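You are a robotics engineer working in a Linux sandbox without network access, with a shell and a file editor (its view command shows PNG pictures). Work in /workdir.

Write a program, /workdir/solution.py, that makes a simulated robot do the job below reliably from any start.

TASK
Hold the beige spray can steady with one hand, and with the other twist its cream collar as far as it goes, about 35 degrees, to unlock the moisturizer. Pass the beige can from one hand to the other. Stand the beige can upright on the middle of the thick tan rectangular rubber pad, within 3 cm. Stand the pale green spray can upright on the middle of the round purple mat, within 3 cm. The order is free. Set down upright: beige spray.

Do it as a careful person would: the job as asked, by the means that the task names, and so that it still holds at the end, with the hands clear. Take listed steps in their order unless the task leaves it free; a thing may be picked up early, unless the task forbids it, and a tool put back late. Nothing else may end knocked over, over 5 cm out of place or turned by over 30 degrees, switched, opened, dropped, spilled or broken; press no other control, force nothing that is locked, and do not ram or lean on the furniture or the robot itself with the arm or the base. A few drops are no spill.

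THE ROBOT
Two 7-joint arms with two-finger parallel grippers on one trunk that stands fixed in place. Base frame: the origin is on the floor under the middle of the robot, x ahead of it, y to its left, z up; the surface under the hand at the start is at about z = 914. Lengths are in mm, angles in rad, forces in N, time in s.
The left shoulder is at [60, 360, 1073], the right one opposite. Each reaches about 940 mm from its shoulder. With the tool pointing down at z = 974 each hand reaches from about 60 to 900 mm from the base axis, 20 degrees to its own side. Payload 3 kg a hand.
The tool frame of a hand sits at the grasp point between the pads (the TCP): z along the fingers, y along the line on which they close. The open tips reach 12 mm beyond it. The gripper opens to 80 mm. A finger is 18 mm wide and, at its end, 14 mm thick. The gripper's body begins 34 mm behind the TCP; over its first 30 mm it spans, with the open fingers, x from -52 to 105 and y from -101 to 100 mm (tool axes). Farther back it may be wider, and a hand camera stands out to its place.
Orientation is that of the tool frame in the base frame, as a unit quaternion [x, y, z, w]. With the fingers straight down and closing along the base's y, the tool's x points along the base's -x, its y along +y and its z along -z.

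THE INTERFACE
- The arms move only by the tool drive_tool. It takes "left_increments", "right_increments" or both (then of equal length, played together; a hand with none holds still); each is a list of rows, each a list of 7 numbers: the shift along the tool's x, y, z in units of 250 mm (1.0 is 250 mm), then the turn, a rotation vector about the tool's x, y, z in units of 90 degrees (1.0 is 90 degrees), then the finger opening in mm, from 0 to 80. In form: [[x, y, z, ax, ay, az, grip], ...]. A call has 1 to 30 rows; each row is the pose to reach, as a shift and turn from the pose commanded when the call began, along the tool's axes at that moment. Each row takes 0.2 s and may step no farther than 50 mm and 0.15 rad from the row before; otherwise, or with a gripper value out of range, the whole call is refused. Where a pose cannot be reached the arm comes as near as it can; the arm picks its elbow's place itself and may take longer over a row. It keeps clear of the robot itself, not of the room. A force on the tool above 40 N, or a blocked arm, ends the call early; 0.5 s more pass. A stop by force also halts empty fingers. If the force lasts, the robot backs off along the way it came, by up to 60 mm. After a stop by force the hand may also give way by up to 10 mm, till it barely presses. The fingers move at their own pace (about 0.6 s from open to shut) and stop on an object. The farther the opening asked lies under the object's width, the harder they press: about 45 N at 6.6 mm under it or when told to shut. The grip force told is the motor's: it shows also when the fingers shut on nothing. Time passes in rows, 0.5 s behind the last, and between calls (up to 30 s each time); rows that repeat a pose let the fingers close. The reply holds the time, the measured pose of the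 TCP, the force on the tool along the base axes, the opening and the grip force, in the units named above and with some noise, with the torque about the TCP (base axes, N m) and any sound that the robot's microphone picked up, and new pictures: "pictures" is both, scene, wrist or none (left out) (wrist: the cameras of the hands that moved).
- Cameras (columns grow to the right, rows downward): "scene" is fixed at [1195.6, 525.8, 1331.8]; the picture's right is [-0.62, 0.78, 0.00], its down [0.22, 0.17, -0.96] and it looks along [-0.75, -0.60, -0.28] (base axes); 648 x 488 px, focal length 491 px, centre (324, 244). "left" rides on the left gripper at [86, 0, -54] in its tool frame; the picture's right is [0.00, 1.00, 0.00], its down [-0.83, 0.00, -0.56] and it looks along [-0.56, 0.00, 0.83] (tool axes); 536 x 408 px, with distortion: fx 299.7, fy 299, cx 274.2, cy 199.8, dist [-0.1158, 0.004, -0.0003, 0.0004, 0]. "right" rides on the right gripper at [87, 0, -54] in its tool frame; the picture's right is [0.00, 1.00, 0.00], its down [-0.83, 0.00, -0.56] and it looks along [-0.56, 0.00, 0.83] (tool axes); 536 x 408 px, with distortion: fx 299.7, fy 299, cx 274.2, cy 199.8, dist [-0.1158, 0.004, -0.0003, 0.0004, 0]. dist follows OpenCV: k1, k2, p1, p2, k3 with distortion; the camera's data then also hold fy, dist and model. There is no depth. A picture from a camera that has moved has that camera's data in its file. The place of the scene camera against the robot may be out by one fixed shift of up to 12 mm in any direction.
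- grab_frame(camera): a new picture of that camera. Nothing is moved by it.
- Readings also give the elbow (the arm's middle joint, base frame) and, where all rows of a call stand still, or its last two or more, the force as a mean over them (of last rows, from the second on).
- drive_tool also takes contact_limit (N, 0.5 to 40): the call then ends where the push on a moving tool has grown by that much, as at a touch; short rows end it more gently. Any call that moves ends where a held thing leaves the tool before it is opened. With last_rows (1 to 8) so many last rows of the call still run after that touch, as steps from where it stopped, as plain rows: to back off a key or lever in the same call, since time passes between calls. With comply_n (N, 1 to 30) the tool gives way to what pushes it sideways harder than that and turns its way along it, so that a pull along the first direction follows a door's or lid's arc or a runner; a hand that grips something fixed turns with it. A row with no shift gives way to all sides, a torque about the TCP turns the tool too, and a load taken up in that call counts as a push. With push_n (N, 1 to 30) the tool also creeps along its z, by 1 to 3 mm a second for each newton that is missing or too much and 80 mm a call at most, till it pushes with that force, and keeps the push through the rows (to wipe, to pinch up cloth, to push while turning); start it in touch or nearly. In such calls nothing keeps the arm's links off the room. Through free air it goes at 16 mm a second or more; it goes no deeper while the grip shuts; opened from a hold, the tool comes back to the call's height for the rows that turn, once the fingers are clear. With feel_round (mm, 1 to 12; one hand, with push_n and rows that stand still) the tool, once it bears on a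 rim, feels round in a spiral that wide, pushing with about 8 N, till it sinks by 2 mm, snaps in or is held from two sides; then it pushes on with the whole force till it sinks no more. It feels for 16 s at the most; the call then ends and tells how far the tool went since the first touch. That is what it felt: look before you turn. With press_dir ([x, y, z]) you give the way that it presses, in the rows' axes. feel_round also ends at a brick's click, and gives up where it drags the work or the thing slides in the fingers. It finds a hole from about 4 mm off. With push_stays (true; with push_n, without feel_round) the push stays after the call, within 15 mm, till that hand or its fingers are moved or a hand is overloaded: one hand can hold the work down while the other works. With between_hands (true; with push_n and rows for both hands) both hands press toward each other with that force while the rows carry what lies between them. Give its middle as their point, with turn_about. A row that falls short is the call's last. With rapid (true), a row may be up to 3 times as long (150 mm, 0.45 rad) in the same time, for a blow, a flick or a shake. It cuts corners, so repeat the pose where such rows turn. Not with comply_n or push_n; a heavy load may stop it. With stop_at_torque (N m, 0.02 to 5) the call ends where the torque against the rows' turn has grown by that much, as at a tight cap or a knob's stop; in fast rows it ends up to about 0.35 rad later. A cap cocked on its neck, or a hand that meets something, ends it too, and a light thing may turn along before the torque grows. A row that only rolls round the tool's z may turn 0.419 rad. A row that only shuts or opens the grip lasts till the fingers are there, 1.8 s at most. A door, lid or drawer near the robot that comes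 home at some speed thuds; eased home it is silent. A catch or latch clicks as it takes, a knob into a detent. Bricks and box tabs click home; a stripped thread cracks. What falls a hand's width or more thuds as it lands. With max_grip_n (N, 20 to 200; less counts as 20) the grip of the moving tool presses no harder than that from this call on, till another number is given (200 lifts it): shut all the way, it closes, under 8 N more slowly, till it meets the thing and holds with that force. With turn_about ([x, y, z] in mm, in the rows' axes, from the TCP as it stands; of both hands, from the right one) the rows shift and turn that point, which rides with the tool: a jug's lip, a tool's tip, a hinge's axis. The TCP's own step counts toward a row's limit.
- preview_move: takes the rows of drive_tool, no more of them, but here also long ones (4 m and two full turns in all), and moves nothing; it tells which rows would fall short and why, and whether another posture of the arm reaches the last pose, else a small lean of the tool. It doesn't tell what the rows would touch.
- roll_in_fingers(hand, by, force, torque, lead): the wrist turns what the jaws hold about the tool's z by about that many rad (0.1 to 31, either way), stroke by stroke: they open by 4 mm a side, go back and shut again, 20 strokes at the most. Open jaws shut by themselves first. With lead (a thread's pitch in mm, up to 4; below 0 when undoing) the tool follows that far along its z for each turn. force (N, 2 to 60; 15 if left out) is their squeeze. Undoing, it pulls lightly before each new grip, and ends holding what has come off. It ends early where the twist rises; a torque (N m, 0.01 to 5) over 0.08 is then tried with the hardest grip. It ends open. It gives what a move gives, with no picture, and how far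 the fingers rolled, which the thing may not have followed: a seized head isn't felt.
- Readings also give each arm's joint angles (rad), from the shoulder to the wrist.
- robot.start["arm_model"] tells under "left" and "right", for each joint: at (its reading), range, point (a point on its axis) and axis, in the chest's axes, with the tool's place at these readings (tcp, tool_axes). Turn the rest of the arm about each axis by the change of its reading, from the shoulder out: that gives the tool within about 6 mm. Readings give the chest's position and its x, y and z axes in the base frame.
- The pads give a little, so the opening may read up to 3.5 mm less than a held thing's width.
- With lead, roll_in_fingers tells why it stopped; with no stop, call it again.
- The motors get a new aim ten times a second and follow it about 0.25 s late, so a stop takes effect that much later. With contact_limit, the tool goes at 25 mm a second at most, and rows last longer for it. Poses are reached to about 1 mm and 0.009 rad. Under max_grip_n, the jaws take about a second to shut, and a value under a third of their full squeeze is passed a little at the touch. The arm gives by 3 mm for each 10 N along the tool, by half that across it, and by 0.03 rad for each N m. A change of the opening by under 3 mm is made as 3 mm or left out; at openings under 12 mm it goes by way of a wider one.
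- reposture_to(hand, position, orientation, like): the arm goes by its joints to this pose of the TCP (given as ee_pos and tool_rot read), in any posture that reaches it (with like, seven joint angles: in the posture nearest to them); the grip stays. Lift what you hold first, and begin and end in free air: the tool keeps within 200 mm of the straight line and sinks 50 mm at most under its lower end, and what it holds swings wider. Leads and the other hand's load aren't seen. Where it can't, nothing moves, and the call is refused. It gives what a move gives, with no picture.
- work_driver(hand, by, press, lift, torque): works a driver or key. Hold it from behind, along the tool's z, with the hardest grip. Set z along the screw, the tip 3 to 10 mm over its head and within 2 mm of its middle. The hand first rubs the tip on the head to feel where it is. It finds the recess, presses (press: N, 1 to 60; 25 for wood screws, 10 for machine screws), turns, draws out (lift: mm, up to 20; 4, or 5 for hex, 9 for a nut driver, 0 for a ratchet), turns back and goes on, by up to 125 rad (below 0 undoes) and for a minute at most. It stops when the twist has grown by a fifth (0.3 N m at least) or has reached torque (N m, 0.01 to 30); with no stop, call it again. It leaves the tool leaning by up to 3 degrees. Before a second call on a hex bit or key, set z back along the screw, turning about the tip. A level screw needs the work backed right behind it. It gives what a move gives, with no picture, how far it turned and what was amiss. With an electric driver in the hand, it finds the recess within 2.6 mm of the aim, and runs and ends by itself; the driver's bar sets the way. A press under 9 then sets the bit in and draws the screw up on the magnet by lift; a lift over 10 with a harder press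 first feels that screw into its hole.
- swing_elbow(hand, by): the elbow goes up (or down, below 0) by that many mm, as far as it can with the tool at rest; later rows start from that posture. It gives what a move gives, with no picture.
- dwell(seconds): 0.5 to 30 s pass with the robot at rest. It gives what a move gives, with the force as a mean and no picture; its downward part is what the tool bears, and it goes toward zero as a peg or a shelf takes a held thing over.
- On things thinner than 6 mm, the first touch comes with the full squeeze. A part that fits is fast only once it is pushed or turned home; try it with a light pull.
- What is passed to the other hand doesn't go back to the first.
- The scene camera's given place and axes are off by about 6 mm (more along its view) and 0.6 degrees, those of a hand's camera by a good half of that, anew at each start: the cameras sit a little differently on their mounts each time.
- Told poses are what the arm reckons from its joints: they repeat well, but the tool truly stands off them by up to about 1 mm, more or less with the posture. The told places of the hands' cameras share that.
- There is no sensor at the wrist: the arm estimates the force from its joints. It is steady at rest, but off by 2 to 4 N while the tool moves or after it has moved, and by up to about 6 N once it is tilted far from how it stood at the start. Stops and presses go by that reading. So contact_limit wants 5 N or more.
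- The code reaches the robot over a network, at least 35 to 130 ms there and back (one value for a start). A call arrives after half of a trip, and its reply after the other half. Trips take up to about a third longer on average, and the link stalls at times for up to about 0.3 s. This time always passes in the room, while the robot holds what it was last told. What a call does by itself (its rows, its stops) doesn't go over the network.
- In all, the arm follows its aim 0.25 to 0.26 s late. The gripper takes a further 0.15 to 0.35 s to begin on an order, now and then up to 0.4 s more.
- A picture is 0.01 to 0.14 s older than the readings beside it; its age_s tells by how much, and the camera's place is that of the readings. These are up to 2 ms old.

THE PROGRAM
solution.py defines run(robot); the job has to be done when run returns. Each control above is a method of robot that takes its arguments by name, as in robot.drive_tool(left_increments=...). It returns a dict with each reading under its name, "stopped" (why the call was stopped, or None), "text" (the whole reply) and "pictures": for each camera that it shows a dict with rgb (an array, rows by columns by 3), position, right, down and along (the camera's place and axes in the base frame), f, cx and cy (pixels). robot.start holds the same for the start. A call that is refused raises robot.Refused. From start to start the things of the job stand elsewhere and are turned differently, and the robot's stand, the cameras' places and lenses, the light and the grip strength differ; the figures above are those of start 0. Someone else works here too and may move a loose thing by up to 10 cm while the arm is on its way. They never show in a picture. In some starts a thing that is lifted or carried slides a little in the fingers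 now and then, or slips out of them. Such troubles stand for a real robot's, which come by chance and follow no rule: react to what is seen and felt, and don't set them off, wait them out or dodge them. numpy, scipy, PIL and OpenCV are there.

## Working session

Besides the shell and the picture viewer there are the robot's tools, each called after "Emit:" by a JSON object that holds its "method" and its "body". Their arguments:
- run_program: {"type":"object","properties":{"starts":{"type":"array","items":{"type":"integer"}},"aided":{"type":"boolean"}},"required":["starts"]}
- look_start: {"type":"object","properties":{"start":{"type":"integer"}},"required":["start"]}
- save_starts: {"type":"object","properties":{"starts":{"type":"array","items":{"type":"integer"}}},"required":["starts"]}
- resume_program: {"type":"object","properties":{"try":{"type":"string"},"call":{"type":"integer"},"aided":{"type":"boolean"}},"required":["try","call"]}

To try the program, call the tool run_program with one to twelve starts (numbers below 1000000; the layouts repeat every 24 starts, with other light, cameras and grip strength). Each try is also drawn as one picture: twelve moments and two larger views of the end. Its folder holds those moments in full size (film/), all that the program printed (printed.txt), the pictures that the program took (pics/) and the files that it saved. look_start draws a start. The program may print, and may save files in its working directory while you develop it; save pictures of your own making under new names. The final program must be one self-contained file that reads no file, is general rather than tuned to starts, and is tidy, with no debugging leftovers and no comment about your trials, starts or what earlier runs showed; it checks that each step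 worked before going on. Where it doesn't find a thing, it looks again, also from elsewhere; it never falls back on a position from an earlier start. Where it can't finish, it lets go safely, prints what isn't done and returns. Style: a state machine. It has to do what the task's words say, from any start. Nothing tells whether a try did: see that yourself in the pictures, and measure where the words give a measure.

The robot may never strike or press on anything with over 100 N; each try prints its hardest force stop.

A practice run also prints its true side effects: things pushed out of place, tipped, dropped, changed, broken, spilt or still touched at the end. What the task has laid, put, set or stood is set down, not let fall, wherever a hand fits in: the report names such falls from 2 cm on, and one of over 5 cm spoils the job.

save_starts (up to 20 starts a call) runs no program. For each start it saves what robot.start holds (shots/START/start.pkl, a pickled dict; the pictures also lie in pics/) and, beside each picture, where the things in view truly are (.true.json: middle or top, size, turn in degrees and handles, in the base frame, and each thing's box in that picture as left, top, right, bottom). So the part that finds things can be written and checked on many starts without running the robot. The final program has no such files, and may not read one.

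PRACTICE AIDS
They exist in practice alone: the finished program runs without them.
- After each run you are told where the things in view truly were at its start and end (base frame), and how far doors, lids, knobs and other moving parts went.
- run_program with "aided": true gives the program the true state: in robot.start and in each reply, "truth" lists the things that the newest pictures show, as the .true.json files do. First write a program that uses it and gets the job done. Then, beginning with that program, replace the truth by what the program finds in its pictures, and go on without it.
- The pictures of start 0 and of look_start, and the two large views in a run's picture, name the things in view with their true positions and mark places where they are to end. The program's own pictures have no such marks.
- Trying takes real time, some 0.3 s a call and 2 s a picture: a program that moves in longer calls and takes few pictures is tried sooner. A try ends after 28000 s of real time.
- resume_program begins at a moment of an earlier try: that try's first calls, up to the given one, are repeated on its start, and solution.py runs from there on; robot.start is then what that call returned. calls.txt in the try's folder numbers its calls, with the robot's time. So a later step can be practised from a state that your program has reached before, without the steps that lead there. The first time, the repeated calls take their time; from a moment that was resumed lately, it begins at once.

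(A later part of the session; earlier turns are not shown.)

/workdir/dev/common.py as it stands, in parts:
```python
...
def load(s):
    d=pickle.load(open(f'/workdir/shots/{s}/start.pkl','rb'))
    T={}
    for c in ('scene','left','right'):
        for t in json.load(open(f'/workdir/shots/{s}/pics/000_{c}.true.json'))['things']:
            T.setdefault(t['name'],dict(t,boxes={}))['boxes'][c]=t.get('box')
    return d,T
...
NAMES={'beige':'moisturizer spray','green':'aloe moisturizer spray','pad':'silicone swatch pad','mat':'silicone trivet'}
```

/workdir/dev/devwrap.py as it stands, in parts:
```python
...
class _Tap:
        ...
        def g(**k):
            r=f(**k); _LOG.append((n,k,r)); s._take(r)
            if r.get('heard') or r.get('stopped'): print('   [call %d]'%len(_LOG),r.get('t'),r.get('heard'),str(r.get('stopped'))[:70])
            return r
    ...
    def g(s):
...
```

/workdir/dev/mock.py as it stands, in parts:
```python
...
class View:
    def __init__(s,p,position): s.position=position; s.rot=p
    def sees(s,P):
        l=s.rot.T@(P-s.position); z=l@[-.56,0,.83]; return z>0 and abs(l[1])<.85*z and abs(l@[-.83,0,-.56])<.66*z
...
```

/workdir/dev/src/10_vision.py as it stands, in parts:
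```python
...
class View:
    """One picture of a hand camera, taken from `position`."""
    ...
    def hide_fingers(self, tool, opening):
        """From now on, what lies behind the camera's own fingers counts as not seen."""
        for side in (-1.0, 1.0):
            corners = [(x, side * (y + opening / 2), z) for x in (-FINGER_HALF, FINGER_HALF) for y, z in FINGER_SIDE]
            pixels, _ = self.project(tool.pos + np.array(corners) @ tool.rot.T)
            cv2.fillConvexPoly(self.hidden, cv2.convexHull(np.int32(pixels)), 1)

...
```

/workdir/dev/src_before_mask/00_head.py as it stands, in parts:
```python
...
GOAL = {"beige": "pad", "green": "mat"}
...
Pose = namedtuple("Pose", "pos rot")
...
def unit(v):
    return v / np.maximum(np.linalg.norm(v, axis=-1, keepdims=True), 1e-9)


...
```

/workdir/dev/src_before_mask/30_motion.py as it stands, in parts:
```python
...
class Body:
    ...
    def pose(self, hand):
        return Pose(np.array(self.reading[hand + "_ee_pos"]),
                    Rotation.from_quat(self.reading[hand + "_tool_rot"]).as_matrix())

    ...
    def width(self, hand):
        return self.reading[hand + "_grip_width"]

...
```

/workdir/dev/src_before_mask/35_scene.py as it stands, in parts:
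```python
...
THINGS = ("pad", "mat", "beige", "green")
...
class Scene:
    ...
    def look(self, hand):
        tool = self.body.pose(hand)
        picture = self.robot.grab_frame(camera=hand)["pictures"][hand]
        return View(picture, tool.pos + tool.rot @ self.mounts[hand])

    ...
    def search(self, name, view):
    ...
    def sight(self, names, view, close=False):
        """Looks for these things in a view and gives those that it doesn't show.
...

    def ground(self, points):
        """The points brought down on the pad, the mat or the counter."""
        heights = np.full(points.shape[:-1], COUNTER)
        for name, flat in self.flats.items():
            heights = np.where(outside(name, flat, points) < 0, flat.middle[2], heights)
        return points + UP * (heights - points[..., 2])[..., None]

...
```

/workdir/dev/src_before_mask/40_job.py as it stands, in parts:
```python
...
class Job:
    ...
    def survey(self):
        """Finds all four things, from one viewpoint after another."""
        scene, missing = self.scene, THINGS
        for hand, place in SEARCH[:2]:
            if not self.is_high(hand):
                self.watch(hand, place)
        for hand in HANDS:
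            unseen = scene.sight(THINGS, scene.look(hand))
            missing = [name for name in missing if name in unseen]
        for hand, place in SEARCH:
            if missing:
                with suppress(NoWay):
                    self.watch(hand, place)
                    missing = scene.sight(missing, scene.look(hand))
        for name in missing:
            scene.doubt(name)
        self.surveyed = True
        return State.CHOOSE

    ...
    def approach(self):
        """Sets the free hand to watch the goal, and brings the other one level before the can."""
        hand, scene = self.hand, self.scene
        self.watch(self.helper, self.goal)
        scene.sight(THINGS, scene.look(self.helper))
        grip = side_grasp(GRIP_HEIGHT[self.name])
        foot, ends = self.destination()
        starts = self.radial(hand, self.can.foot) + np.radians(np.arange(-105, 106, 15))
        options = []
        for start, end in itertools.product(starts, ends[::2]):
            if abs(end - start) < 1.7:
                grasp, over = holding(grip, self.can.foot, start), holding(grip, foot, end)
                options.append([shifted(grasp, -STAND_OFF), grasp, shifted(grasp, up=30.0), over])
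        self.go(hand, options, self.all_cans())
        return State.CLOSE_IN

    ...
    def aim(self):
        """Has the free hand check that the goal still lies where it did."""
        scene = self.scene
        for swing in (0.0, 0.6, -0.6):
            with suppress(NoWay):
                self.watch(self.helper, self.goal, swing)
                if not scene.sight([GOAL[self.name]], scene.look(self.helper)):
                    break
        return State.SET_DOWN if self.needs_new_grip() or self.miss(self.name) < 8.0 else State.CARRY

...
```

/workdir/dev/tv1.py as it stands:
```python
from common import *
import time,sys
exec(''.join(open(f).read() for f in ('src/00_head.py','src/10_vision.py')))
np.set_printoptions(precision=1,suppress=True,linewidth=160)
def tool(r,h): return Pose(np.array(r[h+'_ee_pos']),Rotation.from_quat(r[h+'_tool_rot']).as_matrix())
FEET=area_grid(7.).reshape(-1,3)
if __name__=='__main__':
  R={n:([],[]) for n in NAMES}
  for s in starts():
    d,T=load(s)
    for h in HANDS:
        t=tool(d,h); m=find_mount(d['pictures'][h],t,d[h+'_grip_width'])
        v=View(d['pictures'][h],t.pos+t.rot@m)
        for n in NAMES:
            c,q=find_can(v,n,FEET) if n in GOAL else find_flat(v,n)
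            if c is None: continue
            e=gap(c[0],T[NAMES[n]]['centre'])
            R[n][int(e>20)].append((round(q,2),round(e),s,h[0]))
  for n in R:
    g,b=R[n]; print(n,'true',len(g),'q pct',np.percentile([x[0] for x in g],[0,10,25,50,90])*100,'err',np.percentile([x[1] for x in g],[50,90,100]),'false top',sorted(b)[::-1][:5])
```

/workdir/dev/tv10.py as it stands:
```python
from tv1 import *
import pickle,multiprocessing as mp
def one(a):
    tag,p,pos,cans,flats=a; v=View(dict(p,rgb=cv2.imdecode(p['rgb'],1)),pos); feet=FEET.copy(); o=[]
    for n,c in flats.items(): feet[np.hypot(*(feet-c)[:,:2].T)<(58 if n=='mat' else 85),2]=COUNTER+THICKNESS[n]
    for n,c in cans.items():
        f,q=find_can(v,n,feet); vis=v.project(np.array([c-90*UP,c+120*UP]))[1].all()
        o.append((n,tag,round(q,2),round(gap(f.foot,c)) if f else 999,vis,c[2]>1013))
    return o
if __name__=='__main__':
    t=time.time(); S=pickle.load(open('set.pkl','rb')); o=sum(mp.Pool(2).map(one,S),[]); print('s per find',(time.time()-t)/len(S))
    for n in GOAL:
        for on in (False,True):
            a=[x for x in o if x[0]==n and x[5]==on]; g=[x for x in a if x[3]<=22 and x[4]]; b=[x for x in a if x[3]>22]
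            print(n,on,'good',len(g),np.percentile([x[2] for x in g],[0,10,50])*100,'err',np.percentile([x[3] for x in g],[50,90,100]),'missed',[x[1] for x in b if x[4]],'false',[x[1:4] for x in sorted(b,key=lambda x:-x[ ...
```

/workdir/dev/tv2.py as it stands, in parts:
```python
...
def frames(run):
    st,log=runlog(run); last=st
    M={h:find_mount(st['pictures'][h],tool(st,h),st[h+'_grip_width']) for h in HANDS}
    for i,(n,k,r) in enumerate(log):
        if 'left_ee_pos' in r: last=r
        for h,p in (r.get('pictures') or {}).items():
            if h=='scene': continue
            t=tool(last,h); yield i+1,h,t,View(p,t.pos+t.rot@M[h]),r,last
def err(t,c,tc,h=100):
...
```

View /workdir/view/sheet.png

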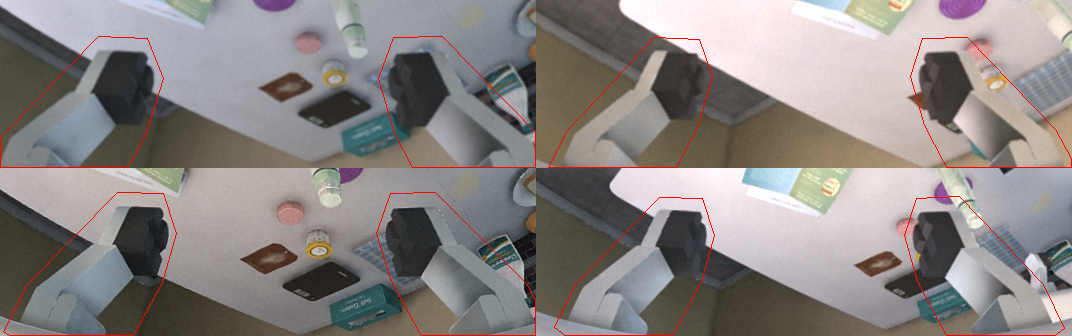

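```bash
cd /workdir/dev && export OMP_NUM_THREADS=1 && python - <<'E'
s=open('tv10.py').read()
s=s.replace("feet=FEET.copy(); o=[]","feet=FEET.copy(); o=[]\n    ax=v.axes; zt=unit(.83*ax[:,2]-.56*ax[:,1]); yt=ax[:,0]; R=np.column_stack([np.cross(yt,zt),yt,zt]); v.hide_fingers(Pose(pos-R@[86,0,-54],R),80)")
open('tv10.py','w').write(s)
s=open('tv2.py').read()
s=s.replace("t=tool(last,h); yield i+1,h,t,View(p,t.pos+t.rot@M[h]),r,last","t=tool(last,h); v=View(p,t.pos+t.rot@M[h])\n            if os.environ.get('HIDE'): v.hide_fingers(t,last[h+'_grip_width'])\n            yield i+1,h,t,v,r,last")
open('tv2.py','w').write(s)
E
time python tv10.py; (python tv2.py 005_start4 005_start5 005_start9 005_start12 > /tmp/a.txt &  HIDE=1 python tv2.py 005_start4 005_start5 005_start9 005_start12 > /tmp/b.txt; wait); tail -15 /tmp/a.txt; echo; tail -15 /tmp/b.txt
```

```text
s per find 0.5453992453954553
beige False good 94 [15.  27.  50.5] err [ 2.  5. 21.] missed ['s0r', 's29r'] false [('s2r', 0.31, 387), ('7/121:4', 0.3, 434), ('s0r', 0.29, 28), ('s2l', 0.24, 867), ('6/12:6', 0.22, 55)]
beige True good 34 [44.  49.  52.5] err [3. 4. 8.] missed [] false [('7/115:119', 0.0, 999), ('7/119:118', 0.0, 999)]
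green False good 91 [46. 54. 61.] err [ 3.  6. 11.] missed [] false [('7/121:2', 0.22, 557), ('s20r', 0.17, 558), ('s35r', 0.12, 155), ('s3r', 0.0, 999), ('s4r', 0.0, 999)]
green True good 28 [60. 61. 67.] err [ 6.5 13.  13. ] missed [] false [('6/12:56', 0.11, 638), ('7/113:40', 0.06, 463), ('7/113:105', 0.0, 999), ('7/114:60', 0.0, 999), ('7/114:131', 0.0, 999)]
005_start4 64 side120 none
005_start5 53 side120 none
005_start5 59 side120 none
005_start12 65 side120 none
fit time 0.4911462465922038
held120 26 mean [ 0.1  0.1 -0.   0.3  0.1  6.4  7.7] sd [1.  0.5 0.7 0.7 0.2 0.4 0.9] min [5.3 5.9]
held160 10 mean [ 1.2  0.4 -0.7  0.4 -0.1  6.3  6. ] sd [1.  0.4 1.4 0.6 0.4 0.4 0.6] min [5.3 5.1]
held80 15 mean [0.4 0.1 0.7 0.4 0.  6.1 8.3] sd [0.4 0.4 0.6 0.7 0.3 0.4 3.7] min [5.4 0. ]
side0 7 mean [0.2 0.2 0.5 0.  0.  5.8 8.3] sd [0.5 0.5 0.5 0.  0.  0.5 0.3] min [5.1 7.8]
side120 11 mean [ 0.8 -0.   1.1  0.   0.   6.2  8.5] sd [0.3 0.6 0.6 0.  0.  0.4 0.2] min [5.3 8. ]
side60 7 mean [ 0.9 -0.2  0.7  0.   0.   6.2  8.5] sd [0.2 0.6 0.5 0.  0.  0.5 0.2] min [5.2 8.2]

005_start5 41 held160 beige [ 1.  -0.3 -3.8 -1.4  0.4] [ 6.4  3.5  7.   8.3  0.   0.   6.4 10. ]
005_start5 53 side120 none
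005_start5 59 side120 none
005_start12 30 held120 beige [ 0.7 -0.4  3.7  3.4  0.8] [ 5.4  5.6  8.  10.   0.   0.   0.   0. ]
005_start12 34 held120 beige [-0.4 -0.1  5.8  3.8  0.3] [ 5.5  6.2  6.9 10.   0.   0.   0.   0. ]
005_start12 37 held120 beige [-0.6  0.   5.2  3.6  0.2] [ 5.5  6.2  6.8 10.   0.   0.   0.   0. ]
005_start12 49 held120 beige [-0.3 -0.5  4.7  3.3  0.6] [ 5.   5.6  7.6 10.   0.   0.   0.   0. ]
005_start12 65 side120 none
fit time 0.48069030163334864
held120 26 mean [ 0.1 -0.1  0.9  0.8  0.3  5.9  7.9] sd [0.9 0.7 1.9 1.4 0.5 0.5 0.4] min [4.9 6.8]
held160 10 mean [ 0.4 -0.  -1.6 -0.2  0.1  5.9  7.4] sd [1.1 1.3 2.2 1.5 0.9 0.7 0.8] min [4.3 6.3]
held80 15 mean [0.2 0.3 1.1 0.9 0.  5.6 8.3] sd [0.6 0.5 0.8 0.7 0.5 0.6 3.7] min [4.9 0. ]
side0 7 mean [0.2 0.2 0.5 0.  0.  5.8 8.3] sd [0.5 0.5 0.5 0.  0.  0.5 0.3] min [5.1 7.8]
side120 11 mean [ 0.8 -0.   1.1  0.   0.   6.2  8.5] sd [0.3 0.6 0.6 0.  0.  0.4 0.2] min [5.3 8. ]
side60 7 mean [ 0.9 -0.2  0.7  0.   0.   6.2  8.5] sd [0.2 0.6 0.5 0.  0.  0.5 0.2] min [5.2 8.2]
real	1m41.776s
user	3m12.416s
sys	0m4.365s
```

```bash
cd /workdir/dev && export OMP_NUM_THREADS=1 && python - <<'E'
p='src/35_scene.py'; s=open(p).read()
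s=s.replace('''    def ground(self, points):''','''    def scan(self, names, hand):
        """Looks for these things from a high hand and gives those that it doesn't see."""
        view = self.look(hand)
        view.hide_fingers(self.body.pose(hand), self.body.width(hand))
        return self.sight(names, view)

    def ground(self, points):''')
open(p,'w').write(s)
p='src/40_job.py'; s=open(p).read()
s=s.replace("scene.sight(THINGS, scene.look(hand))","scene.scan(THINGS, hand)")
s=s.replace("scene.sight(missing, scene.look(hand))","scene.scan(missing, hand)")
s=s.replace("scene.sight(THINGS, scene.look(self.helper))","scene.scan(THINGS, self.helper)")
s=s.replace("scene.sight([GOAL[self.name]], scene.look(self.helper))","scene.scan([GOAL[self.name]], self.helper)")
open(p,'w').write(s)
s=open('mock.py').read()
s=s.replace("    def sees(s,P):","    def hide_fingers(s,*a): pass\n    def sees(s,P):")
open('mock.py','w').write(s)
E
grep -n "sight(\|scan(" src/*.py; (python mock.py - "range(0,24,2)" > /tmp/a.txt & python mock.py s "range(1,24,2)" > /tmp/b.txt; wait); cut -c1-200 /tmp/a.txt /tmp/b.txt; sh build.sh devwrap.py
```

```text
src/35_scene.py:47:    def sight(self, names, view, close=False):
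src/35_scene.py:63:    def scan(self, names, hand):
src/35_scene.py:67:        return self.sight(names, view)
src/40_job.py:256:            unseen = scene.scan(THINGS, hand)
src/40_job.py:262:                    missing = scene.scan(missing, hand)
src/40_job.py:286:        scene.scan(THINGS, self.helper)
src/40_job.py:427:                if not scene.scan([GOAL[self.name]], self.helper):
src/40_job.py:462:        if self.miss(self.name) < MAT_RADIUS and scene.sight([GOAL[self.name]], view, close=True):
0 ok cpu2 t115 steps52 pics50 m0.29 ease 0.67@CARRY  
2 ok cpu2 t117 steps54 pics53 m0.48 ease 0.81@TAKE_OVER  
4 ok cpu2 t113 steps51 pics49 m0.77 ease 0.81@TAKE_OVER  
6 ok cpu2 t123 steps58 pics56 m0.38 ease 0.81@TAKE_OVER  
8 ok cpu2 t123 steps60 pics58 m0.54 ease 0.81@TAKE_OVER  
10 ok cpu2 t122 steps58 pics56 m0.65 ease 0.81@TAKE_OVER  
12 ok cpu2 t125 steps61 pics59 m0.88 ease 0.81@TAKE_OVER  
14 ok cpu2 t115 steps52 pics50 m0.55 ease 0.81@TAKE_OVER  
16 ok cpu2 t124 steps56 pics54 m0.42 ease 0.81@TAKE_OVER  
18 ok cpu2 t124 steps60 pics58 m0.43 ease 0.81@TAKE_OVER  
20 ok cpu2 t129 steps64 pics62 m0.70 ease 0.81@TAKE_OVER  
22 ok cpu2 t113 steps52 pics50 m0.72 ease 0.81@TAKE_OVER  
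1 ok cpu2 t118 steps58 pics56 m0.47 ease 0.81@TAKE_OVER slip31@CARRY 
3 ok cpu2 t118 steps58 pics56 m0.71 ease 0.81@TAKE_OVER slip7@CARRY slip34@AIM 
5 ok cpu2 t128 steps65 pics62 m0.60 ease 0.81@TAKE_OVER slip7@SET_DOWN slip43@CARRY 
7 ok cpu2 t127 steps60 pics58 m0.40 ease 0.73@TAKE_COLLAR slip7@CARRY slip7@CARRY 
9 ok cpu2 t136 steps66 pics63 m0.31 ease 0.70@TAKE_OVER slip31@CARRY 
11 ok cpu2 t150 steps77 pics74 m0.37 ease 0.82@TAKE_OVER slip7@CARRY slip7@CARRY slip7@CARRY 
13 ok cpu2 t154 steps81 pics77 m0.41 ease 0.81@TAKE_OVER slip43@CARRY slip43@CARRY 
15 ok cpu2 t124 steps65 pics63 m0.34 ease 0.22@TAKE_COLLAR slip34@SET_DOWN slip7@TAKE_OVER slip-1@RELEASE 
17 ok cpu2 t128 steps63 pics60 m0.38 ease 0.88@TAKE_OVER slip-0@CARRY slip43@CARRY slip7@TWIST slip7@CARRY 
19 ok cpu2 t157 steps84 pics80 m0.20 ease 0.45@CARRY slip43@CARRY slip-1@RELEASE slip7@CARRY slip31@TAKE_COLLAR slip7@CARRY 
21 ok cpu2 t129 steps68 pics65 m0.70 ease 0.74@TAKE_COLLAR slip43@CARRY slip7@CARRY slip-0@CARRY slip7@CARRY slip31@AIM 
23 ok cpu2 t136 steps68 pics65 m0.25 ease 0.58@CARRY slip7@CARRY slip34@CARRY 
1215 ../solution.py
```

Emit:
{"method": "run_program", "body": {"starts": [220,221,222,223,224,225,226,227,228,229,230,231]}}

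```text
start 220: the program ran to its end; ended at 155 s after 106 calls; force stops 0; side effects: none; picture: runs/008_start220/film.png
truly, at the start (base frame, mm): moisturizer spray middle [410.0, -206.0, 1009.0], turned -166.0 degrees; spray collar middle [410.0, -206.0, 1111.0], turned to 0.0 degrees (shut 0.0, open 35.0); silicone swatch pad middle [523.0, -54.0, 920.0], turned -129.0 degrees; aloe moisturizer spray middle [612.0, 189.0, 1009.0], turned -89.0 degrees; silicone trivet middle [768.0, 221.0, 918.0], turned 99.0 degrees; aloe spray button middle [612.0, 189.0, 1126.0], slid to -0.0 (shut 0.0, open 4.0); aloe spray collar middle [612.0, 189.0, 1111.0], turned to 0.0 degrees (shut 0.0, open 35.0); spray button middle [410.0, -206.0, 1126.0], slid to -0.0 (shut 0.0, open 4.0)
truly, at the end (base frame, mm): moisturizer spray middle [523.0, -60.0, 1021.0], turned 164.0 degrees; spray collar middle [523.0, -60.0, 1123.0], turned to 35.0 degrees (shut 0.0, open 35.0); silicone swatch pad middle [523.0, -54.0, 920.0], turned -129.0 degrees; aloe moisturizer spray middle [771.0, 215.0, 1018.0], turned -67.0 degrees; silicone trivet middle [768.0, 221.0, 918.0], turned 99.0 degrees; spray button middle [523.0, -60.0, 1138.0], slid to -0.0 (shut 0.0, open 4.0); aloe spray button middle [771.0, 215.0, 1135.0], slid to -0.0 (shut 0.0, open 4.0); aloe spray collar middle [771.0, 215.0, 1120.0], turned to 0.0 degrees (shut 0.0, open 35.0)
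truly, parts that move: spray collar turns from 0 (shut) to 35 (open) degrees: 0 at the start, 0 to 35 on the way, 35 at the end; aloe spray button slides from 0 (shut) to 4 (open) mm: -0 at the start, -0 to -0 on the way, -0 at the end; aloe spray collar turns from 0 (shut) to 35 (open) degrees: 0 at the start, 0 to 0 on the way, 0 at the end; spray button slides from 0 (shut) to 4 (open) mm: -0 at the start, -0 to -0 on the way, -0 at the end; dishwasher start button slides from 0 (shut) to 2 (open) mm: -0 at the start, -0 to -0 on the way, -0 at the end; peninsula drawer slides from 0 (shut) to 390 (open) mm: 0 at the start, 0 to 0 on the way, 0 at the end
Done: beige can 3 mm from the middle of the pad, green can 7 mm from the middle of the mat

start 221: the program ran to its end; ended at 148 s after 108 calls; force stops 0; side effects: none; picture: runs/008_start221/film.png
truly, at the start (base frame, mm): moisturizer spray middle [342.0, -196.0, 1009.0], turned 53.0 degrees; spray collar middle [342.0, -196.0, 1111.0], turned to 0.0 degrees (shut 0.0, open 35.0); silicone swatch pad middle [525.0, 7.0, 920.0], turned -168.0 degrees; aloe moisturizer spray middle [717.0, 208.0, 1009.0], turned 159.0 degrees; silicone trivet middle [839.0, 276.0, 918.0], turned -140.0 degrees; spray button middle [342.0, -196.0, 1126.0], slid to -0.0 (shut 0.0, open 4.0)
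truly, at the end (base frame, mm): moisturizer spray middle [516.0, 6.0, 1021.0], turned 18.0 degrees; spray collar middle [516.0, 6.0, 1123.0], turned to 35.0 degrees (shut 0.0, open 35.0); silicone swatch pad middle [525.0, 7.0, 920.0], turned -168.0 degrees; aloe moisturizer spray middle [839.0, 276.0, 1018.0], turned 166.0 degrees; silicone trivet middle [839.0, 276.0, 918.0], turned -140.0 degrees; spray button middle [516.0, 6.0, 1138.0], slid to -0.0 (shut 0.0, open 4.0)
truly, parts that move: spray collar turns from 0 (shut) to 35 (open) degrees: 0 at the start, 0 to 35 on the way, 35 at the end; spray button slides from 0 (shut) to 4 (open) mm: -0 at the start, -0 to -0 on the way, -0 at the end; aloe spray collar turns from 0 (shut) to 35 (open) degrees: 0 at the start, 0 to 0 on the way, 0 at the end; aloe spray button slides from 0 (shut) to 4 (open) mm: -0 at the start, -0 to -0 on the way, -0 at the end; peninsula drawer slides from 0 (shut) to 390 (open) mm: 0 at the start, 0 to 0 on the way, 0 at the end
Done: beige can 10 mm from the middle of the pad, green can 1 mm from the middle of the mat

start 222: the program ran to its end; ended at 166 s after 118 calls; force stops 0; side effects: none; picture: runs/008_start222/film.png
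truly, at the start (base frame, mm): moisturizer spray middle [409.0, -306.0, 1009.0], turned 132.0 degrees; spray collar middle [409.0, -306.0, 1111.0], turned to 0.0 degrees (shut 0.0, open 35.0); silicone swatch pad middle [392.0, -68.0, 920.0], turned 48.0 degrees; aloe moisturizer spray middle [796.0, 35.0, 1009.0], turned -102.0 degrees; silicone trivet middle [656.0, 268.0, 918.0], turned 106.0 degrees; spray button middle [409.0, -306.0, 1126.0], slid to -0.0 (shut 0.0, open 4.0)
truly, at the end (base frame, mm): moisturizer spray middle [385.0, -69.0, 1021.0], turned 118.0 degrees; spray collar middle [385.0, -69.0, 1123.0], turned to 35.0 degrees (shut 0.0, open 35.0); silicone swatch pad middle [392.0, -68.0, 920.0], turned 48.0 degrees; aloe moisturizer spray middle [648.0, 267.0, 1018.0], turned -102.0 degrees; silicone trivet middle [656.0, 268.0, 918.0], turned 106.0 degrees; spray button middle [385.0, -69.0, 1138.0], slid to -0.0 (shut 0.0, open 4.0); aloe spray button middle [648.0, 267.0, 1135.0], slid to -0.0 (shut 0.0, open 4.0); aloe spray collar middle [648.0, 267.0, 1120.0], turned to 0.0 degrees (shut 0.0, open 35.0)
truly, parts that move: spray collar turns from 0 (shut) to 35 (open) degrees: 0 at the start, 0 to 35 on the way, 35 at the end; spray button slides from 0 (shut) to 4 (open) mm: -0 at the start, -0 to -0 on the way, -0 at the end; aloe spray button slides from 0 (shut) to 4 (open) mm: -0 at the start, -0 to -0 on the way, -0 at the end; aloe spray collar turns from 0 (shut) to 35 (open) degrees: 0 at the start, 0 to 0 on the way, 0 at the end; peninsula drawer slides from 0 (shut) to 390 (open) mm: 0 at the start, 0 to 0 on the way, 0 at the end
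Done: beige can 6 mm from the middle of the pad, green can 8 mm from the middle of the mat

start 223: the program ran to its end; ended at 161 s after 119 calls; force stops 0; side effects: none; picture: runs/008_start223/film.png
truly, at the start (base frame, mm): moisturizer spray middle [442.0, -224.0, 1009.0], turned -126.0 degrees; spray collar middle [442.0, -224.0, 1111.0], turned to 0.0 degrees (shut 0.0, open 35.0); silicone swatch pad middle [547.0, 154.0, 920.0], turned -49.0 degrees; aloe moisturizer spray middle [786.0, 226.0, 1009.0], turned 58.0 degrees; silicone trivet middle [682.0, 325.0, 918.0], turned -91.0 degrees; spray button middle [442.0, -224.0, 1126.0], slid to -0.0 (shut 0.0, open 4.0)
truly, at the end (base frame, mm): moisturizer spray middle [544.0, 156.0, 1021.0], turned -136.0 degrees; spray collar middle [544.0, 156.0, 1123.0], turned to 35.0 degrees (shut 0.0, open 35.0); silicone swatch pad middle [547.0, 154.0, 920.0], turned -49.0 degrees; aloe moisturizer spray middle [682.0, 323.0, 1018.0], turned 56.0 degrees; silicone trivet middle [682.0, 325.0, 918.0], turned -91.0 degrees; spray button middle [544.0, 156.0, 1138.0], slid to -0.0 (shut 0.0, open 4.0); aloe spray button middle [682.0, 323.0, 1135.0], slid to -0.0 (shut 0.0, open 4.0); aloe spray collar middle [682.0, 323.0, 1120.0], turned to 0.0 degrees (shut 0.0, open 35.0)
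truly, parts that move: spray collar turns from 0 (shut) to 35 (open) degrees: 0 at the start, 0 to 35 on the way, 35 at the end; spray button slides from 0 (shut) to 4 (open) mm: -0 at the start, -0 to -0 on the way, -0 at the end; aloe spray collar turns from 0 (shut) to 35 (open) degrees: 0 at the start, 0 to 0 on the way, 0 at the end; aloe spray button slides from 0 (shut) to 4 (open) mm: -0 at the start, -0 to -0 on the way, -0 at the end; peninsula drawer slides from 0 (shut) to 390 (open) mm: 0 at the start, 0 to 0 on the way, 0 at the end
Note slid to 105 green left c22
Done: beige can 3 mm from the middle of the pad, green can 2 mm from the middle of the mat

start 224: the program ran to its end; ended at 160 s after 122 calls; force stops 0; side effects: none; picture: runs/008_start224/film.png
truly, at the start (base frame, mm): moisturizer spray middle [351.0, -148.0, 1009.0], turned -179.0 degrees; spray collar middle [351.0, -148.0, 1111.0], turned to 0.0 degrees (shut 0.0, open 35.0); silicone swatch pad middle [479.0, 73.0, 920.0], turned 160.0 degrees; aloe moisturizer spray middle [718.0, 217.0, 1009.0], turned -173.0 degrees; silicone trivet middle [926.0, 448.0, 918.0], turned -151.0 degrees; spray button middle [351.0, -148.0, 1126.0], slid to -0.0 (shut 0.0, open 4.0)
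truly, at the end (base frame, mm): moisturizer spray middle [482.0, 68.0, 1021.0], turned 156.0 degrees; spray collar middle [482.0, 68.0, 1123.0], turned to 35.0 degrees (shut 0.0, open 35.0); silicone swatch pad middle [479.0, 73.0, 920.0], turned 160.0 degrees; aloe moisturizer spray middle [934.0, 445.0, 1018.0], turned -110.0 degrees; silicone trivet middle [926.0, 448.0, 918.0], turned -151.0 degrees; spray button middle [482.0, 68.0, 1138.0], slid to -0.0 (shut 0.0, open 4.0)
truly, parts that move: spray collar turns from 0 (shut) to 35 (open) degrees: 0 at the start, 0 to 35 on the way, 35 at the end; spray button slides from 0 (shut) to 4 (open) mm: -0 at the start, -0 to -0 on the way, -0 at the end; aloe spray button slides from 0 (shut) to 4 (open) mm: -0 at the start, -0 to -0 on the way, -0 at the end; aloe spray collar turns from 0 (shut) to 35 (open) degrees: 0 at the start, 0 to 0 on the way, 0 at the end; peninsula drawer slides from 0 (shut) to 390 (open) mm: 0 at the start, 0 to 0 on the way, 0 at the end
Done: beige can 6 mm from the middle of the pad, green can 8 mm from the middle of the mat

start 225: the program ran to its end; ended at 175 s after 132 calls; force stops 0; side effects: none; picture: runs/008_start225/film.png
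truly, at the start (base frame, mm): moisturizer spray middle [445.0, -272.0, 1009.0], turned 77.0 degrees; spray collar middle [445.0, -272.0, 1111.0], turned to 0.0 degrees (shut 0.0, open 35.0); silicone swatch pad middle [499.0, -53.0, 920.0], turned 27.0 degrees; aloe moisturizer spray middle [731.0, 85.0, 1009.0], turned 71.0 degrees; silicone trivet middle [628.0, 178.0, 918.0], turned -114.0 degrees; spray button middle [445.0, -272.0, 1126.0], slid to -0.0 (shut 0.0, open 4.0); aloe spray button middle [731.0, 85.0, 1126.0], slid to -0.0 (shut 0.0, open 4.0); aloe spray collar middle [731.0, 85.0, 1111.0], turned to 0.0 degrees (shut 0.0, open 35.0)
truly, at the end (base frame, mm): moisturizer spray middle [497.0, -54.0, 1021.0], turned 59.0 degrees; spray collar middle [497.0, -54.0, 1123.0], turned to 35.0 degrees (shut 0.0, open 35.0); silicone swatch pad middle [499.0, -53.0, 920.0], turned 27.0 degrees; aloe moisturizer spray middle [623.0, 177.0, 1018.0], turned 49.0 degrees; silicone trivet middle [628.0, 178.0, 918.0], turned -114.0 degrees; aloe spray button middle [623.0, 177.0, 1135.0], slid to -0.0 (shut 0.0, open 4.0); aloe spray collar middle [623.0, 177.0, 1120.0], turned to 0.0 degrees (shut 0.0, open 35.0); spray button middle [497.0, -54.0, 1138.0], slid to -0.0 (shut 0.0, open 4.0)
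truly, parts that move: spray collar turns from 0 (shut) to 35 (open) degrees: 0 at the start, 0 to 35 on the way, 35 at the end; spray button slides from 0 (shut) to 4 (open) mm: -0 at the start, -0 to -0 on the way, -0 at the end; aloe spray button slides from 0 (shut) to 4 (open) mm: -0 at the start, -0 to -0 on the way, -0 at the end; aloe spray collar turns from 0 (shut) to 35 (open) degrees: 0 at the start, 0 to 0 on the way, 0 at the end; peninsula drawer slides from 0 (shut) to 390 (open) mm: 0 at the start, 0 to 0 on the way, 0 at the end
Note slid to 144 green left c18
Note slid to 107 green left c41
Done: beige can 2 mm from the middle of the pad, green can 6 mm from the middle of the mat

start 226: the program ran to its end; ended at 165 s after 120 calls; force stops 0; side effects: none; picture: runs/008_start226/film.png
truly, at the start (base frame, mm): moisturizer spray middle [414.0, -158.0, 1009.0], turned 17.0 degrees; spray collar middle [414.0, -158.0, 1111.0], turned to 0.0 degrees (shut 0.0, open 35.0); silicone swatch pad middle [528.0, 148.0, 920.0], turned -147.0 degrees; aloe moisturizer spray middle [808.0, 131.0, 1009.0], turned -163.0 degrees; silicone trivet middle [823.0, 321.0, 918.0], turned -92.0 degrees; spray button middle [414.0, -158.0, 1126.0], slid to -0.0 (shut 0.0, open 4.0)
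truly, at the end (base frame, mm): moisturizer spray middle [522.0, 148.0, 1021.0], turned 0.0 degrees; spray collar middle [522.0, 148.0, 1123.0], turned to 35.0 degrees (shut 0.0, open 35.0); silicone swatch pad middle [528.0, 148.0, 920.0], turned -147.0 degrees; aloe moisturizer spray middle [814.0, 324.0, 1018.0], turned -147.0 degrees; silicone trivet middle [823.0, 321.0, 918.0], turned -92.0 degrees; spray button middle [522.0, 148.0, 1138.0], slid to -0.0 (shut 0.0, open 4.0); aloe spray button middle [814.0, 324.0, 1135.0], slid to -0.0 (shut 0.0, open 4.0)
truly, parts that move: spray collar turns from 0 (shut) to 35 (open) degrees: 0 at the start, 0 to 35 on the way, 35 at the end; spray button slides from 0 (shut) to 4 (open) mm: -0 at the start, -0 to -0 on the way, -0 at the end; aloe spray button slides from 0 (shut) to 4 (open) mm: -0 at the start, -0 to -0 on the way, -0 at the end; aloe spray collar turns from 0 (shut) to 35 (open) degrees: 0 at the start, 0 to 0 on the way, 0 at the end
Note slid to 105 green left c24
Note slid to 110 green left c28
Done: beige can 10 mm from the middle of the pad, green can 11 mm from the middle of the mat

start 227: the program ran to its end; ended at 187 s after 132 calls; force stops 0; side effects: none; picture: runs/008_start227/film.png
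truly, at the start (base frame, mm): moisturizer spray middle [500.0, -271.0, 1009.0], turned 30.0 degrees; spray collar middle [500.0, -271.0, 1111.0], turned to 0.0 degrees (shut 0.0, open 35.0); silicone swatch pad middle [547.0, 52.0, 920.0], turned 154.0 degrees; aloe moisturizer spray middle [899.0, 20.0, 1009.0], turned -30.0 degrees; silicone trivet middle [667.0, 241.0, 918.0], turned -138.0 degrees; spray button middle [500.0, -271.0, 1126.0], slid to -0.0 (shut 0.0, open 4.0)
truly, at the end (base frame, mm): moisturizer spray middle [546.0, 53.0, 1021.0], turned 13.0 degrees; spray collar middle [546.0, 53.0, 1123.0], turned to 35.0 degrees (shut 0.0, open 35.0); silicone swatch pad middle [547.0, 52.0, 920.0], turned 154.0 degrees; aloe moisturizer spray middle [661.0, 243.0, 1018.0], turned -48.0 degrees; silicone trivet middle [667.0, 241.0, 918.0], turned -138.0 degrees; aloe spray button middle [661.0, 243.0, 1134.0], slid to -0.0 (shut 0.0, open 4.0); aloe spray collar middle [661.0, 243.0, 1120.0], turned to 0.0 degrees (shut 0.0, open 35.0); spray button middle [546.0, 53.0, 1137.0], slid to -0.0 (shut 0.0, open 4.0)
truly, parts that move: spray collar turns from 0 (shut) to 35 (open) degrees: 0 at the start, 0 to 35 on the way, 35 at the end; spray button slides from 0 (shut) to 4 (open) mm: -0 at the start, -0 to -0 on the way, -0 at the end; aloe spray button slides from 0 (shut) to 4 (open) mm: -0 at the start, -0 to -0 on the way, -0 at the end; aloe spray collar turns from 0 (shut) to 35 (open) degrees: 0 at the start, 0 to 0 on the way, 0 at the end; peninsula drawer slides from 0 (shut) to 390 (open) mm: 0 at the start, 0 to 0 on the way, 0 at the end
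Done: beige can 3 mm from the middle of the pad, green can 7 mm from the middle of the mat

start 228: the program ran to its end; ended at 166 s after 127 calls; force stops 0; side effects: none; picture: runs/008_start228/film.png
truly, at the start (base frame, mm): moisturizer spray middle [332.0, 56.0, 1009.0], turned 3.0 degrees; spray collar middle [332.0, 56.0, 1111.0], turned to 0.0 degrees (shut 0.0, open 35.0); silicone swatch pad middle [593.0, 194.0, 920.0], turned -103.0 degrees; aloe moisturizer spray middle [786.0, 107.0, 1009.0], turned 62.0 degrees; silicone trivet middle [907.0, 392.0, 918.0], turned -102.0 degrees; spray button middle [332.0, 56.0, 1126.0], slid to -0.0 (shut 0.0, open 4.0)
truly, at the end (base frame, mm): moisturizer spray middle [588.0, 188.0, 1021.0], turned -44.0 degrees; spray collar middle [588.0, 188.0, 1123.0], turned to 35.0 degrees (shut 0.0, open 35.0); silicone swatch pad middle [593.0, 194.0, 920.0], turned -103.0 degrees; aloe moisturizer spray middle [895.0, 388.0, 1018.0], turned 98.0 degrees; silicone trivet middle [907.0, 392.0, 918.0], turned -102.0 degrees; spray button middle [588.0, 188.0, 1138.0], slid to -0.0 (shut 0.0, open 4.0)
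truly, parts that move: spray collar turns from 0 (shut) to 35 (open) degrees: 0 at the start, 0 to 35 on the way, 35 at the end; spray button slides from 0 (shut) to 4 (open) mm: -0 at the start, -0 to -0 on the way, -0 at the end; aloe spray button slides from 0 (shut) to 4 (open) mm: -0 at the start, -0 to -0 on the way, -0 at the end; aloe spray collar turns from 0 (shut) to 35 (open) degrees: 0 at the start, 0 to 0 on the way, 0 at the end; peninsula drawer slides from 0 (shut) to 390 (open) mm: 0 at the start, 0 to 0 on the way, 0 at the end
Done: beige can 5 mm from the middle of the pad, green can 13 mm from the middle of the mat

start 229: the program ran to its end; ended at 161 s after 116 calls; force stops 0; side effects: none; picture: runs/008_start229/film.png
truly, at the start (base frame, mm): moisturizer spray middle [422.0, -269.0, 1009.0], turned -96.0 degrees; spray collar middle [422.0, -269.0, 1111.0], turned to 0.0 degrees (shut 0.0, open 35.0); silicone swatch pad middle [389.0, -4.0, 920.0], turned -30.0 degrees; aloe moisturizer spray middle [880.0, 102.0, 1009.0], turned 93.0 degrees; silicone trivet middle [687.0, 182.0, 918.0], turned 128.0 degrees; spray button middle [422.0, -269.0, 1126.0], slid to -0.0 (shut 0.0, open 4.0)
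truly, at the end (base frame, mm): moisturizer spray middle [388.0, -3.0, 1021.0], turned -108.0 degrees; spray collar middle [388.0, -3.0, 1123.0], turned to 35.0 degrees (shut 0.0, open 35.0); silicone swatch pad middle [389.0, -4.0, 920.0], turned -30.0 degrees; aloe moisturizer spray middle [686.0, 184.0, 1018.0], turned 62.0 degrees; silicone trivet middle [687.0, 182.0, 918.0], turned 128.0 degrees; spray button middle [388.0, -3.0, 1138.0], slid to -0.0 (shut 0.0, open 4.0); aloe spray button middle [686.0, 184.0, 1135.0], slid to -0.0 (shut 0.0, open 4.0); aloe spray collar middle [686.0, 184.0, 1120.0], turned to 0.0 degrees (shut 0.0, open 35.0)
truly, parts that move: spray collar turns from 0 (shut) to 35 (open) degrees: 0 at the start, 0 to 35 on the way, 35 at the end; spray button slides from 0 (shut) to 4 (open) mm: -0 at the start, -0 to -0 on the way, -0 at the end; aloe spray button slides from 0 (shut) to 4 (open) mm: -0 at the start, -0 to -0 on the way, -0 at the end; aloe spray collar turns from 0 (shut) to 35 (open) degrees: 0 at the start, 0 to 0 on the way, 0 at the end; peninsula drawer slides from 0 (shut) to 390 (open) mm: 0 at the start, 0 to 0 on the way, 0 at the end
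Done: beige can 3 mm from the middle of the pad, green can 3 mm from the middle of the mat

start 230: the program ran to its end; ended at 148 s after 108 calls; force stops 0; side effects: none; picture: runs/008_start230/film.png
truly, at the start (base frame, mm): moisturizer spray middle [381.0, -223.0, 1009.0], turned -63.0 degrees; spray collar middle [381.0, -223.0, 1111.0], turned to 0.0 degrees (shut 0.0, open 35.0); silicone swatch pad middle [441.0, 16.0, 920.0], turned 176.0 degrees; aloe moisturizer spray middle [566.0, 185.0, 1009.0], turned 51.0 degrees; silicone trivet middle [686.0, 253.0, 918.0], turned 82.0 degrees; aloe spray button middle [566.0, 185.0, 1126.0], slid to -0.0 (shut 0.0, open 4.0); spray button middle [381.0, -223.0, 1126.0], slid to -0.0 (shut 0.0, open 4.0); aloe spray collar middle [566.0, 185.0, 1111.0], turned to 0.0 degrees (shut 0.0, open 35.0)
truly, at the end (base frame, mm): moisturizer spray middle [442.0, 15.0, 1021.0], turned -91.0 degrees; spray collar middle [442.0, 15.0, 1123.0], turned to 35.0 degrees (shut 0.0, open 35.0); silicone swatch pad middle [441.0, 16.0, 920.0], turned 176.0 degrees; aloe moisturizer spray middle [685.0, 254.0, 1018.0], turned 61.0 degrees; silicone trivet middle [686.0, 253.0, 918.0], turned 81.0 degrees; aloe spray button middle [685.0, 254.0, 1134.0], slid to -0.0 (shut 0.0, open 4.0); spray button middle [442.0, 15.0, 1138.0], slid to -0.0 (shut 0.0, open 4.0); aloe spray collar middle [685.0, 254.0, 1120.0], turned to 0.0 degrees (shut 0.0, open 35.0)
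truly, parts that move: spray collar turns from 0 (shut) to 35 (open) degrees: 0 at the start, 0 to 35 on the way, 35 at the end; aloe spray button slides from 0 (shut) to 4 (open) mm: -0 at the start, -0 to -0 on the way, -0 at the end; spray button slides from 0 (shut) to 4 (open) mm: -0 at the start, -0 to -0 on the way, -0 at the end; aloe spray collar turns from 0 (shut) to 35 (open) degrees: 0 at the start, 0 to 0 on the way, 0 at the end; dishwasher start button slides from 0 (shut) to 2 (open) mm: -0 at the start, -0 to -0 on the way, -0 at the end; peninsula drawer slides from 0 (shut) to 390 (open) mm: 0 at the start, 0 to 0 on the way, 0 at the end
Done: beige can 1 mm from the middle of the pad, green can 2 mm from the middle of the mat

start 231: the program ran to its end; ended at 164 s after 120 calls; force stops 0; side effects: none; picture: runs/008_start231/film.png
truly, at the start (base frame, mm): moisturizer spray middle [572.0, -270.0, 1009.0], turned -167.0 degrees; spray collar middle [572.0, -270.0, 1111.0], turned to 0.0 degrees (shut 0.0, open 35.0); silicone swatch pad middle [390.0, -108.0, 920.0], turned 122.0 degrees; aloe moisturizer spray middle [620.0, 187.0, 1009.0], turned 71.0 degrees; silicone trivet middle [902.0, 32.0, 918.0], turned 133.0 degrees; spray button middle [572.0, -270.0, 1126.0], slid to -0.0 (shut 0.0, open 4.0); aloe spray button middle [620.0, 187.0, 1126.0], slid to -0.0 (shut 0.0, open 4.0); aloe spray collar middle [620.0, 187.0, 1111.0], turned to 0.0 degrees (shut 0.0, open 35.0)
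truly, at the end (base frame, mm): moisturizer spray middle [389.0, -107.0, 1021.0], turned -152.0 degrees; spray collar middle [389.0, -107.0, 1123.0], turned to 35.0 degrees (shut 0.0, open 35.0); silicone swatch pad middle [390.0, -108.0, 920.0], turned 122.0 degrees; aloe moisturizer spray middle [900.0, 32.0, 1018.0], turned 111.0 degrees; silicone trivet middle [902.0, 32.0, 918.0], turned 133.0 degrees; spray button middle [389.0, -107.0, 1138.0], slid to -0.0 (shut 0.0, open 4.0)
truly, parts that move: spray collar turns from 0 (shut) to 35 (open) degrees: 0 at the start, 0 to 35 on the way, 35 at the end; spray button slides from 0 (shut) to 4 (open) mm: -0 at the start, -0 to -0 on the way, -0 at the end; aloe spray button slides from 0 (shut) to 4 (open) mm: -0 at the start, -0 to -0 on the way, -0 at the end; aloe spray collar turns from 0 (shut) to 35 (open) degrees: 0 at the start, 0 to 0 on the way, 0 at the end; dishwasher start button slides from 0 (shut) to 2 (open) mm: -0 at the start, -0 to -0 on the way, -0 at the end; peninsula drawer slides from 0 (shut) to 390 (open) mm: 0 at the start, 0 to 0 on the way, 0 at the end
Done: beige can 3 mm from the middle of the pad, green can 2 mm from the middle of the mat
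```

```bash
cd /workdir/dev && cat > chk.py <<'E'
from common import *
import re,sys
for run in sorted(os.listdir('../runs')):
    if not run.startswith(tuple(sys.argv[1:])): continue
    s=int(run.split('start')[1]); T=load(s%24)[1]; tr=open(f'../runs/{run}/trace.txt').read().split('\n'); out=[]; seen=set()
    for l in tr:
        m=re.match(r'CLOSE_IN>GRASP c\d+ t\d+ (\w+)/',l)
        if m and m.group(1) not in seen:
            n=m.group(1); seen.add(n); g=re.search(n+r' \[\s*(\S+)\s+(\S+)\s*\]',l)
            if g: out.append('%s %.0f'%(n,np.hypot(float(g.group(1))-T[NAMES[n]]['centre'][0],float(g.group(2))-T[NAMES[n]]['centre'][1])))
    print(run,out,'surveys',sum(l.startswith('SURVEY') for l in tr),'grasps',sum(l.startswith('GRASP') for l in tr))
E
python chk.py 007 008; grep -v "see c" ../runs/008_start225/trace.txt | cut -c1-130 | head -50
```

```text
007_start112 ['green 1', 'beige 1'] surveys 2 grasps 2
007_start113 ['green 1', 'beige 1'] surveys 2 grasps 2
007_start114 ['green 0', 'beige 0'] surveys 2 grasps 2
007_start115 ['green 0', 'beige 1'] surveys 2 grasps 2
007_start116 ['green 1', 'beige 0'] surveys 2 grasps 2
007_start117 ['green 1', 'beige 1'] surveys 7 grasps 2
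007_start118 ['green 1', 'beige 0'] surveys 2 grasps 2
007_start119 ['green 2', 'beige 1'] surveys 2 grasps 2
007_start120 ['green 0', 'beige 1'] surveys 2 grasps 2
007_start121 ['green 0', 'beige 1'] surveys 2 grasps 2
007_start122 ['green 0', 'beige 1'] surveys 2 grasps 3
007_start123 ['green 1', 'beige 0'] surveys 2 grasps 2
008_start220 ['green 2', 'beige 1'] surveys 2 grasps 2
008_start221 ['green 1', 'beige 0'] surveys 2 grasps 2
008_start222 ['green 1', 'beige 0'] surveys 2 grasps 2
008_start223 ['green 2', 'beige 0'] surveys 2 grasps 2
008_start224 ['green 1', 'beige 1'] surveys 2 grasps 2
008_start225 ['green 1', 'beige 0'] surveys 2 grasps 3
008_start226 ['green 0', 'beige 0'] surveys 2 grasps 2
008_start227 ['green 1', 'beige 1'] surveys 2 grasps 2
008_start228 ['green 1', 'beige 0'] surveys 2 grasps 2
008_start229 ['green 2', 'beige 1'] surveys 2 grasps 2
008_start230 ['green 0', 'beige 1'] surveys 2 grasps 2
008_start231 ['green 1', 'beige 1'] surveys 2 grasps 2
SURVEY>CHOOSE c1 t0 green/left w80.0,80.0 pad [498. -56.] mat [624. 178.] beige [ 444. -271.] green [727.  85.]
CHOOSE>APPROACH c3 t0 green/left w80.0,80.0
APPROACH>CLOSE_IN c3 t13 green/left w80.0,80.0 pad [498. -56.] mat [624. 178.] beige [ 444. -271.] green [732.  86.]
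CLOSE_IN>CLOSE_IN c6 t15 green/left w80.0,80.0 pad [498. -56.] mat [624. 178.] beige [ 444. -271.] green [733.  85.]
CLOSE_IN>CLOSE_IN c8 t16 green/left w80.0,80.0 pad [498. -56.] mat [624. 178.] beige [ 444. -271.] green [733.  86.]
CLOSE_IN>CLOSE_IN c10 t18 green/left w80.0,80.0 pad [498. -56.] mat [624. 178.] beige [ 444. -271.] green [732.  86.]
CLOSE_IN>GRASP c12 t18 green/left w80.0,80.0 pad [498. -56.] mat [624. 178.] beige [ 444. -271.] green [732.  86.]
GRASP>CARRY c13 t20 green/left w51.2,80.0 h100.7 tilt0.0 z0
CARRY>CARRY c14 t22 green/left w51.2,80.0 h100.7 tilt0.0 z0
CARRY>CARRY c16 t25 green/left w49.0,80.0 h99.6 tilt1.4 z44
Note slid to 144 green left c18
CARRY>AIM c18 t25 green/left w49.0,80.0 h143.7 tilt0.8 z0
AIM>SET_DOWN c19 t25 green/left w49.0,80.0 h143.7 tilt0.8 z0 pad [498. -56.] mat [624. 178.] beige [ 444. -271.] green [716.  99.]
   [call 21] 27.7 None stopped in row 4 (left hand): the force on the tool changed by as much
SET_DOWN>RELEASE c20 t28 green/left w49.0,80.0 h143.7 tilt0.8 z0
RELEASE>CHOOSE c23 t33 green/left w80.0,80.0 pad [498. -56.] mat [624. 178.] beige [ 444. -271.] green [716.  99.]
CHOOSE>APPROACH c27 t33 green/left w80.0,80.0
APPROACH>CLOSE_IN c27 t36 green/left w80.0,80.0 pad [498. -53.] mat [624. 178.] beige [ 444. -271.] green [716.  99.]
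CLOSE_IN>CLOSE_IN c29 t37 green/left w80.0,80.0 pad [498. -53.] mat [624. 178.] beige [ 444. -271.] green [717.  98.]
CLOSE_IN>CLOSE_IN c31 t39 green/left w80.0,80.0 pad [498. -53.] mat [624. 178.] beige [ 444. -271.] green [716.  99.]
CLOSE_IN>CLOSE_IN c33 t41 green/left w80.0,80.0 pad [498. -53.] mat [624. 178.] beige [ 444. -271.] green [716.  99.]
CLOSE_IN>GRASP c35 t41 green/left w80.0,80.0 pad [498. -53.] mat [624. 178.] beige [ 444. -271.] green [716. 100.]
GRASP>CARRY c36 t43 green/left w51.5,80.0 h100.5 tilt0.0 z0
CARRY>CARRY c37 t45 green/left w51.5,80.0 h100.1 tilt1.2 z0
CARRY>CARRY c39 t47 green/left w51.5,80.0 h100.1 tilt1.1 z43
Note slid to 107 green left c41
CARRY>CARRY c41 t48 green/left w51.5,80.0 h107.0 tilt0.7 z36
CARRY>CARRY c43 t50 green/left w51.5,80.0 h107.0 tilt0.7 z44
CARRY>CARRY c45 t52 green/left w51.5,80.0 h107.0 tilt0.3 z44
CARRY>CARRY c47 t54 green/left w51.5,80.0 h107.0 tilt0.4 z43
CARRY>CARRY c49 t56 green/left w51.5,80.0 h107.0 tilt0.2 z43
CARRY>AIM c51 t56 green/left w51.5,80.0 h107.0 tilt0.3 z43
AIM>SET_DOWN c52 t56 green/left w51.5,80.0 h107.0 tilt0.3 z43 pad [498. -53.] mat [624. 178.] beige [ 444. -271.] green [623. 177.
   [call 54] 61.2 None stopped in row 20 (left hand): the force on the tool changed by as muc
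SET_DOWN>RELEASE c53 t61 green/left w51.5,80.0 h107.0 tilt0.3 z9
RELEASE>CHOOSE c56 t66 green/left w80.0,80.0 pad [498. -53.] mat [630. 178.] beige [ 444. -271.] green [624. 177.]
CHOOSE>APPROACH c60 t66 beige/right w80.0,80.0
APPROACH>CLOSE_IN c60 t81 beige/right w80.0,80.0 pad [498. -53.] mat [630. 178.] beige [ 444. -271.] green [624. 177.]
CLOSE_IN>CLOSE_IN c64 t82 beige/right w80.0,80.0 pad [498. -53.] mat [630. 178.] beige [ 445. -271.] green [624. 177.]
CLOSE_IN>CLOSE_IN c66 t84 beige/right w80.0,80.0 pad [498. -53.] mat [630. 178.] beige [ 445. -272.] green [624. 177.]
CLOSE_IN>CLOSE_IN c68 t86 beige/right w80.0,80.0 pad [498. -53.] mat [630. 178.] beige [ 446. -272.] green [624. 177.]
CLOSE_IN>GRASP c70 t86 beige/right w80.0,80.0 pad [498. -53.] mat [630. 178.] beige [ 445. -272.] green [624. 177.]
GRASP>CARRY c71 t88 beige/right w80.0,51.5 h111.5 tilt0.0 z0
CARRY>CARRY c72 t90 beige/right w80.0,51.5 h111.5 tilt0.0 z0
CARRY>CARRY c74 t92 beige/right w80.0,51.5 h111.5 tilt0.1 z43
CARRY>CARRY c76 t94 beige/right w80.0,51.5 h111.5 tilt0.1 z44
CARRY>CARRY c78 t95 beige/right w80.0,51.5 h111.5 tilt0.1 z43
CARRY>CARRY c80 t97 beige/right w80.0,51.5 h111.5 tilt0.1 z43
CARRY>CARRY c82 t99 beige/right w80.0,51.5 h111.5 tilt0.1 z44
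CARRY>CARRY c84 t101 beige/right w80.0,51.5 h110.3 tilt2.2 z45
```

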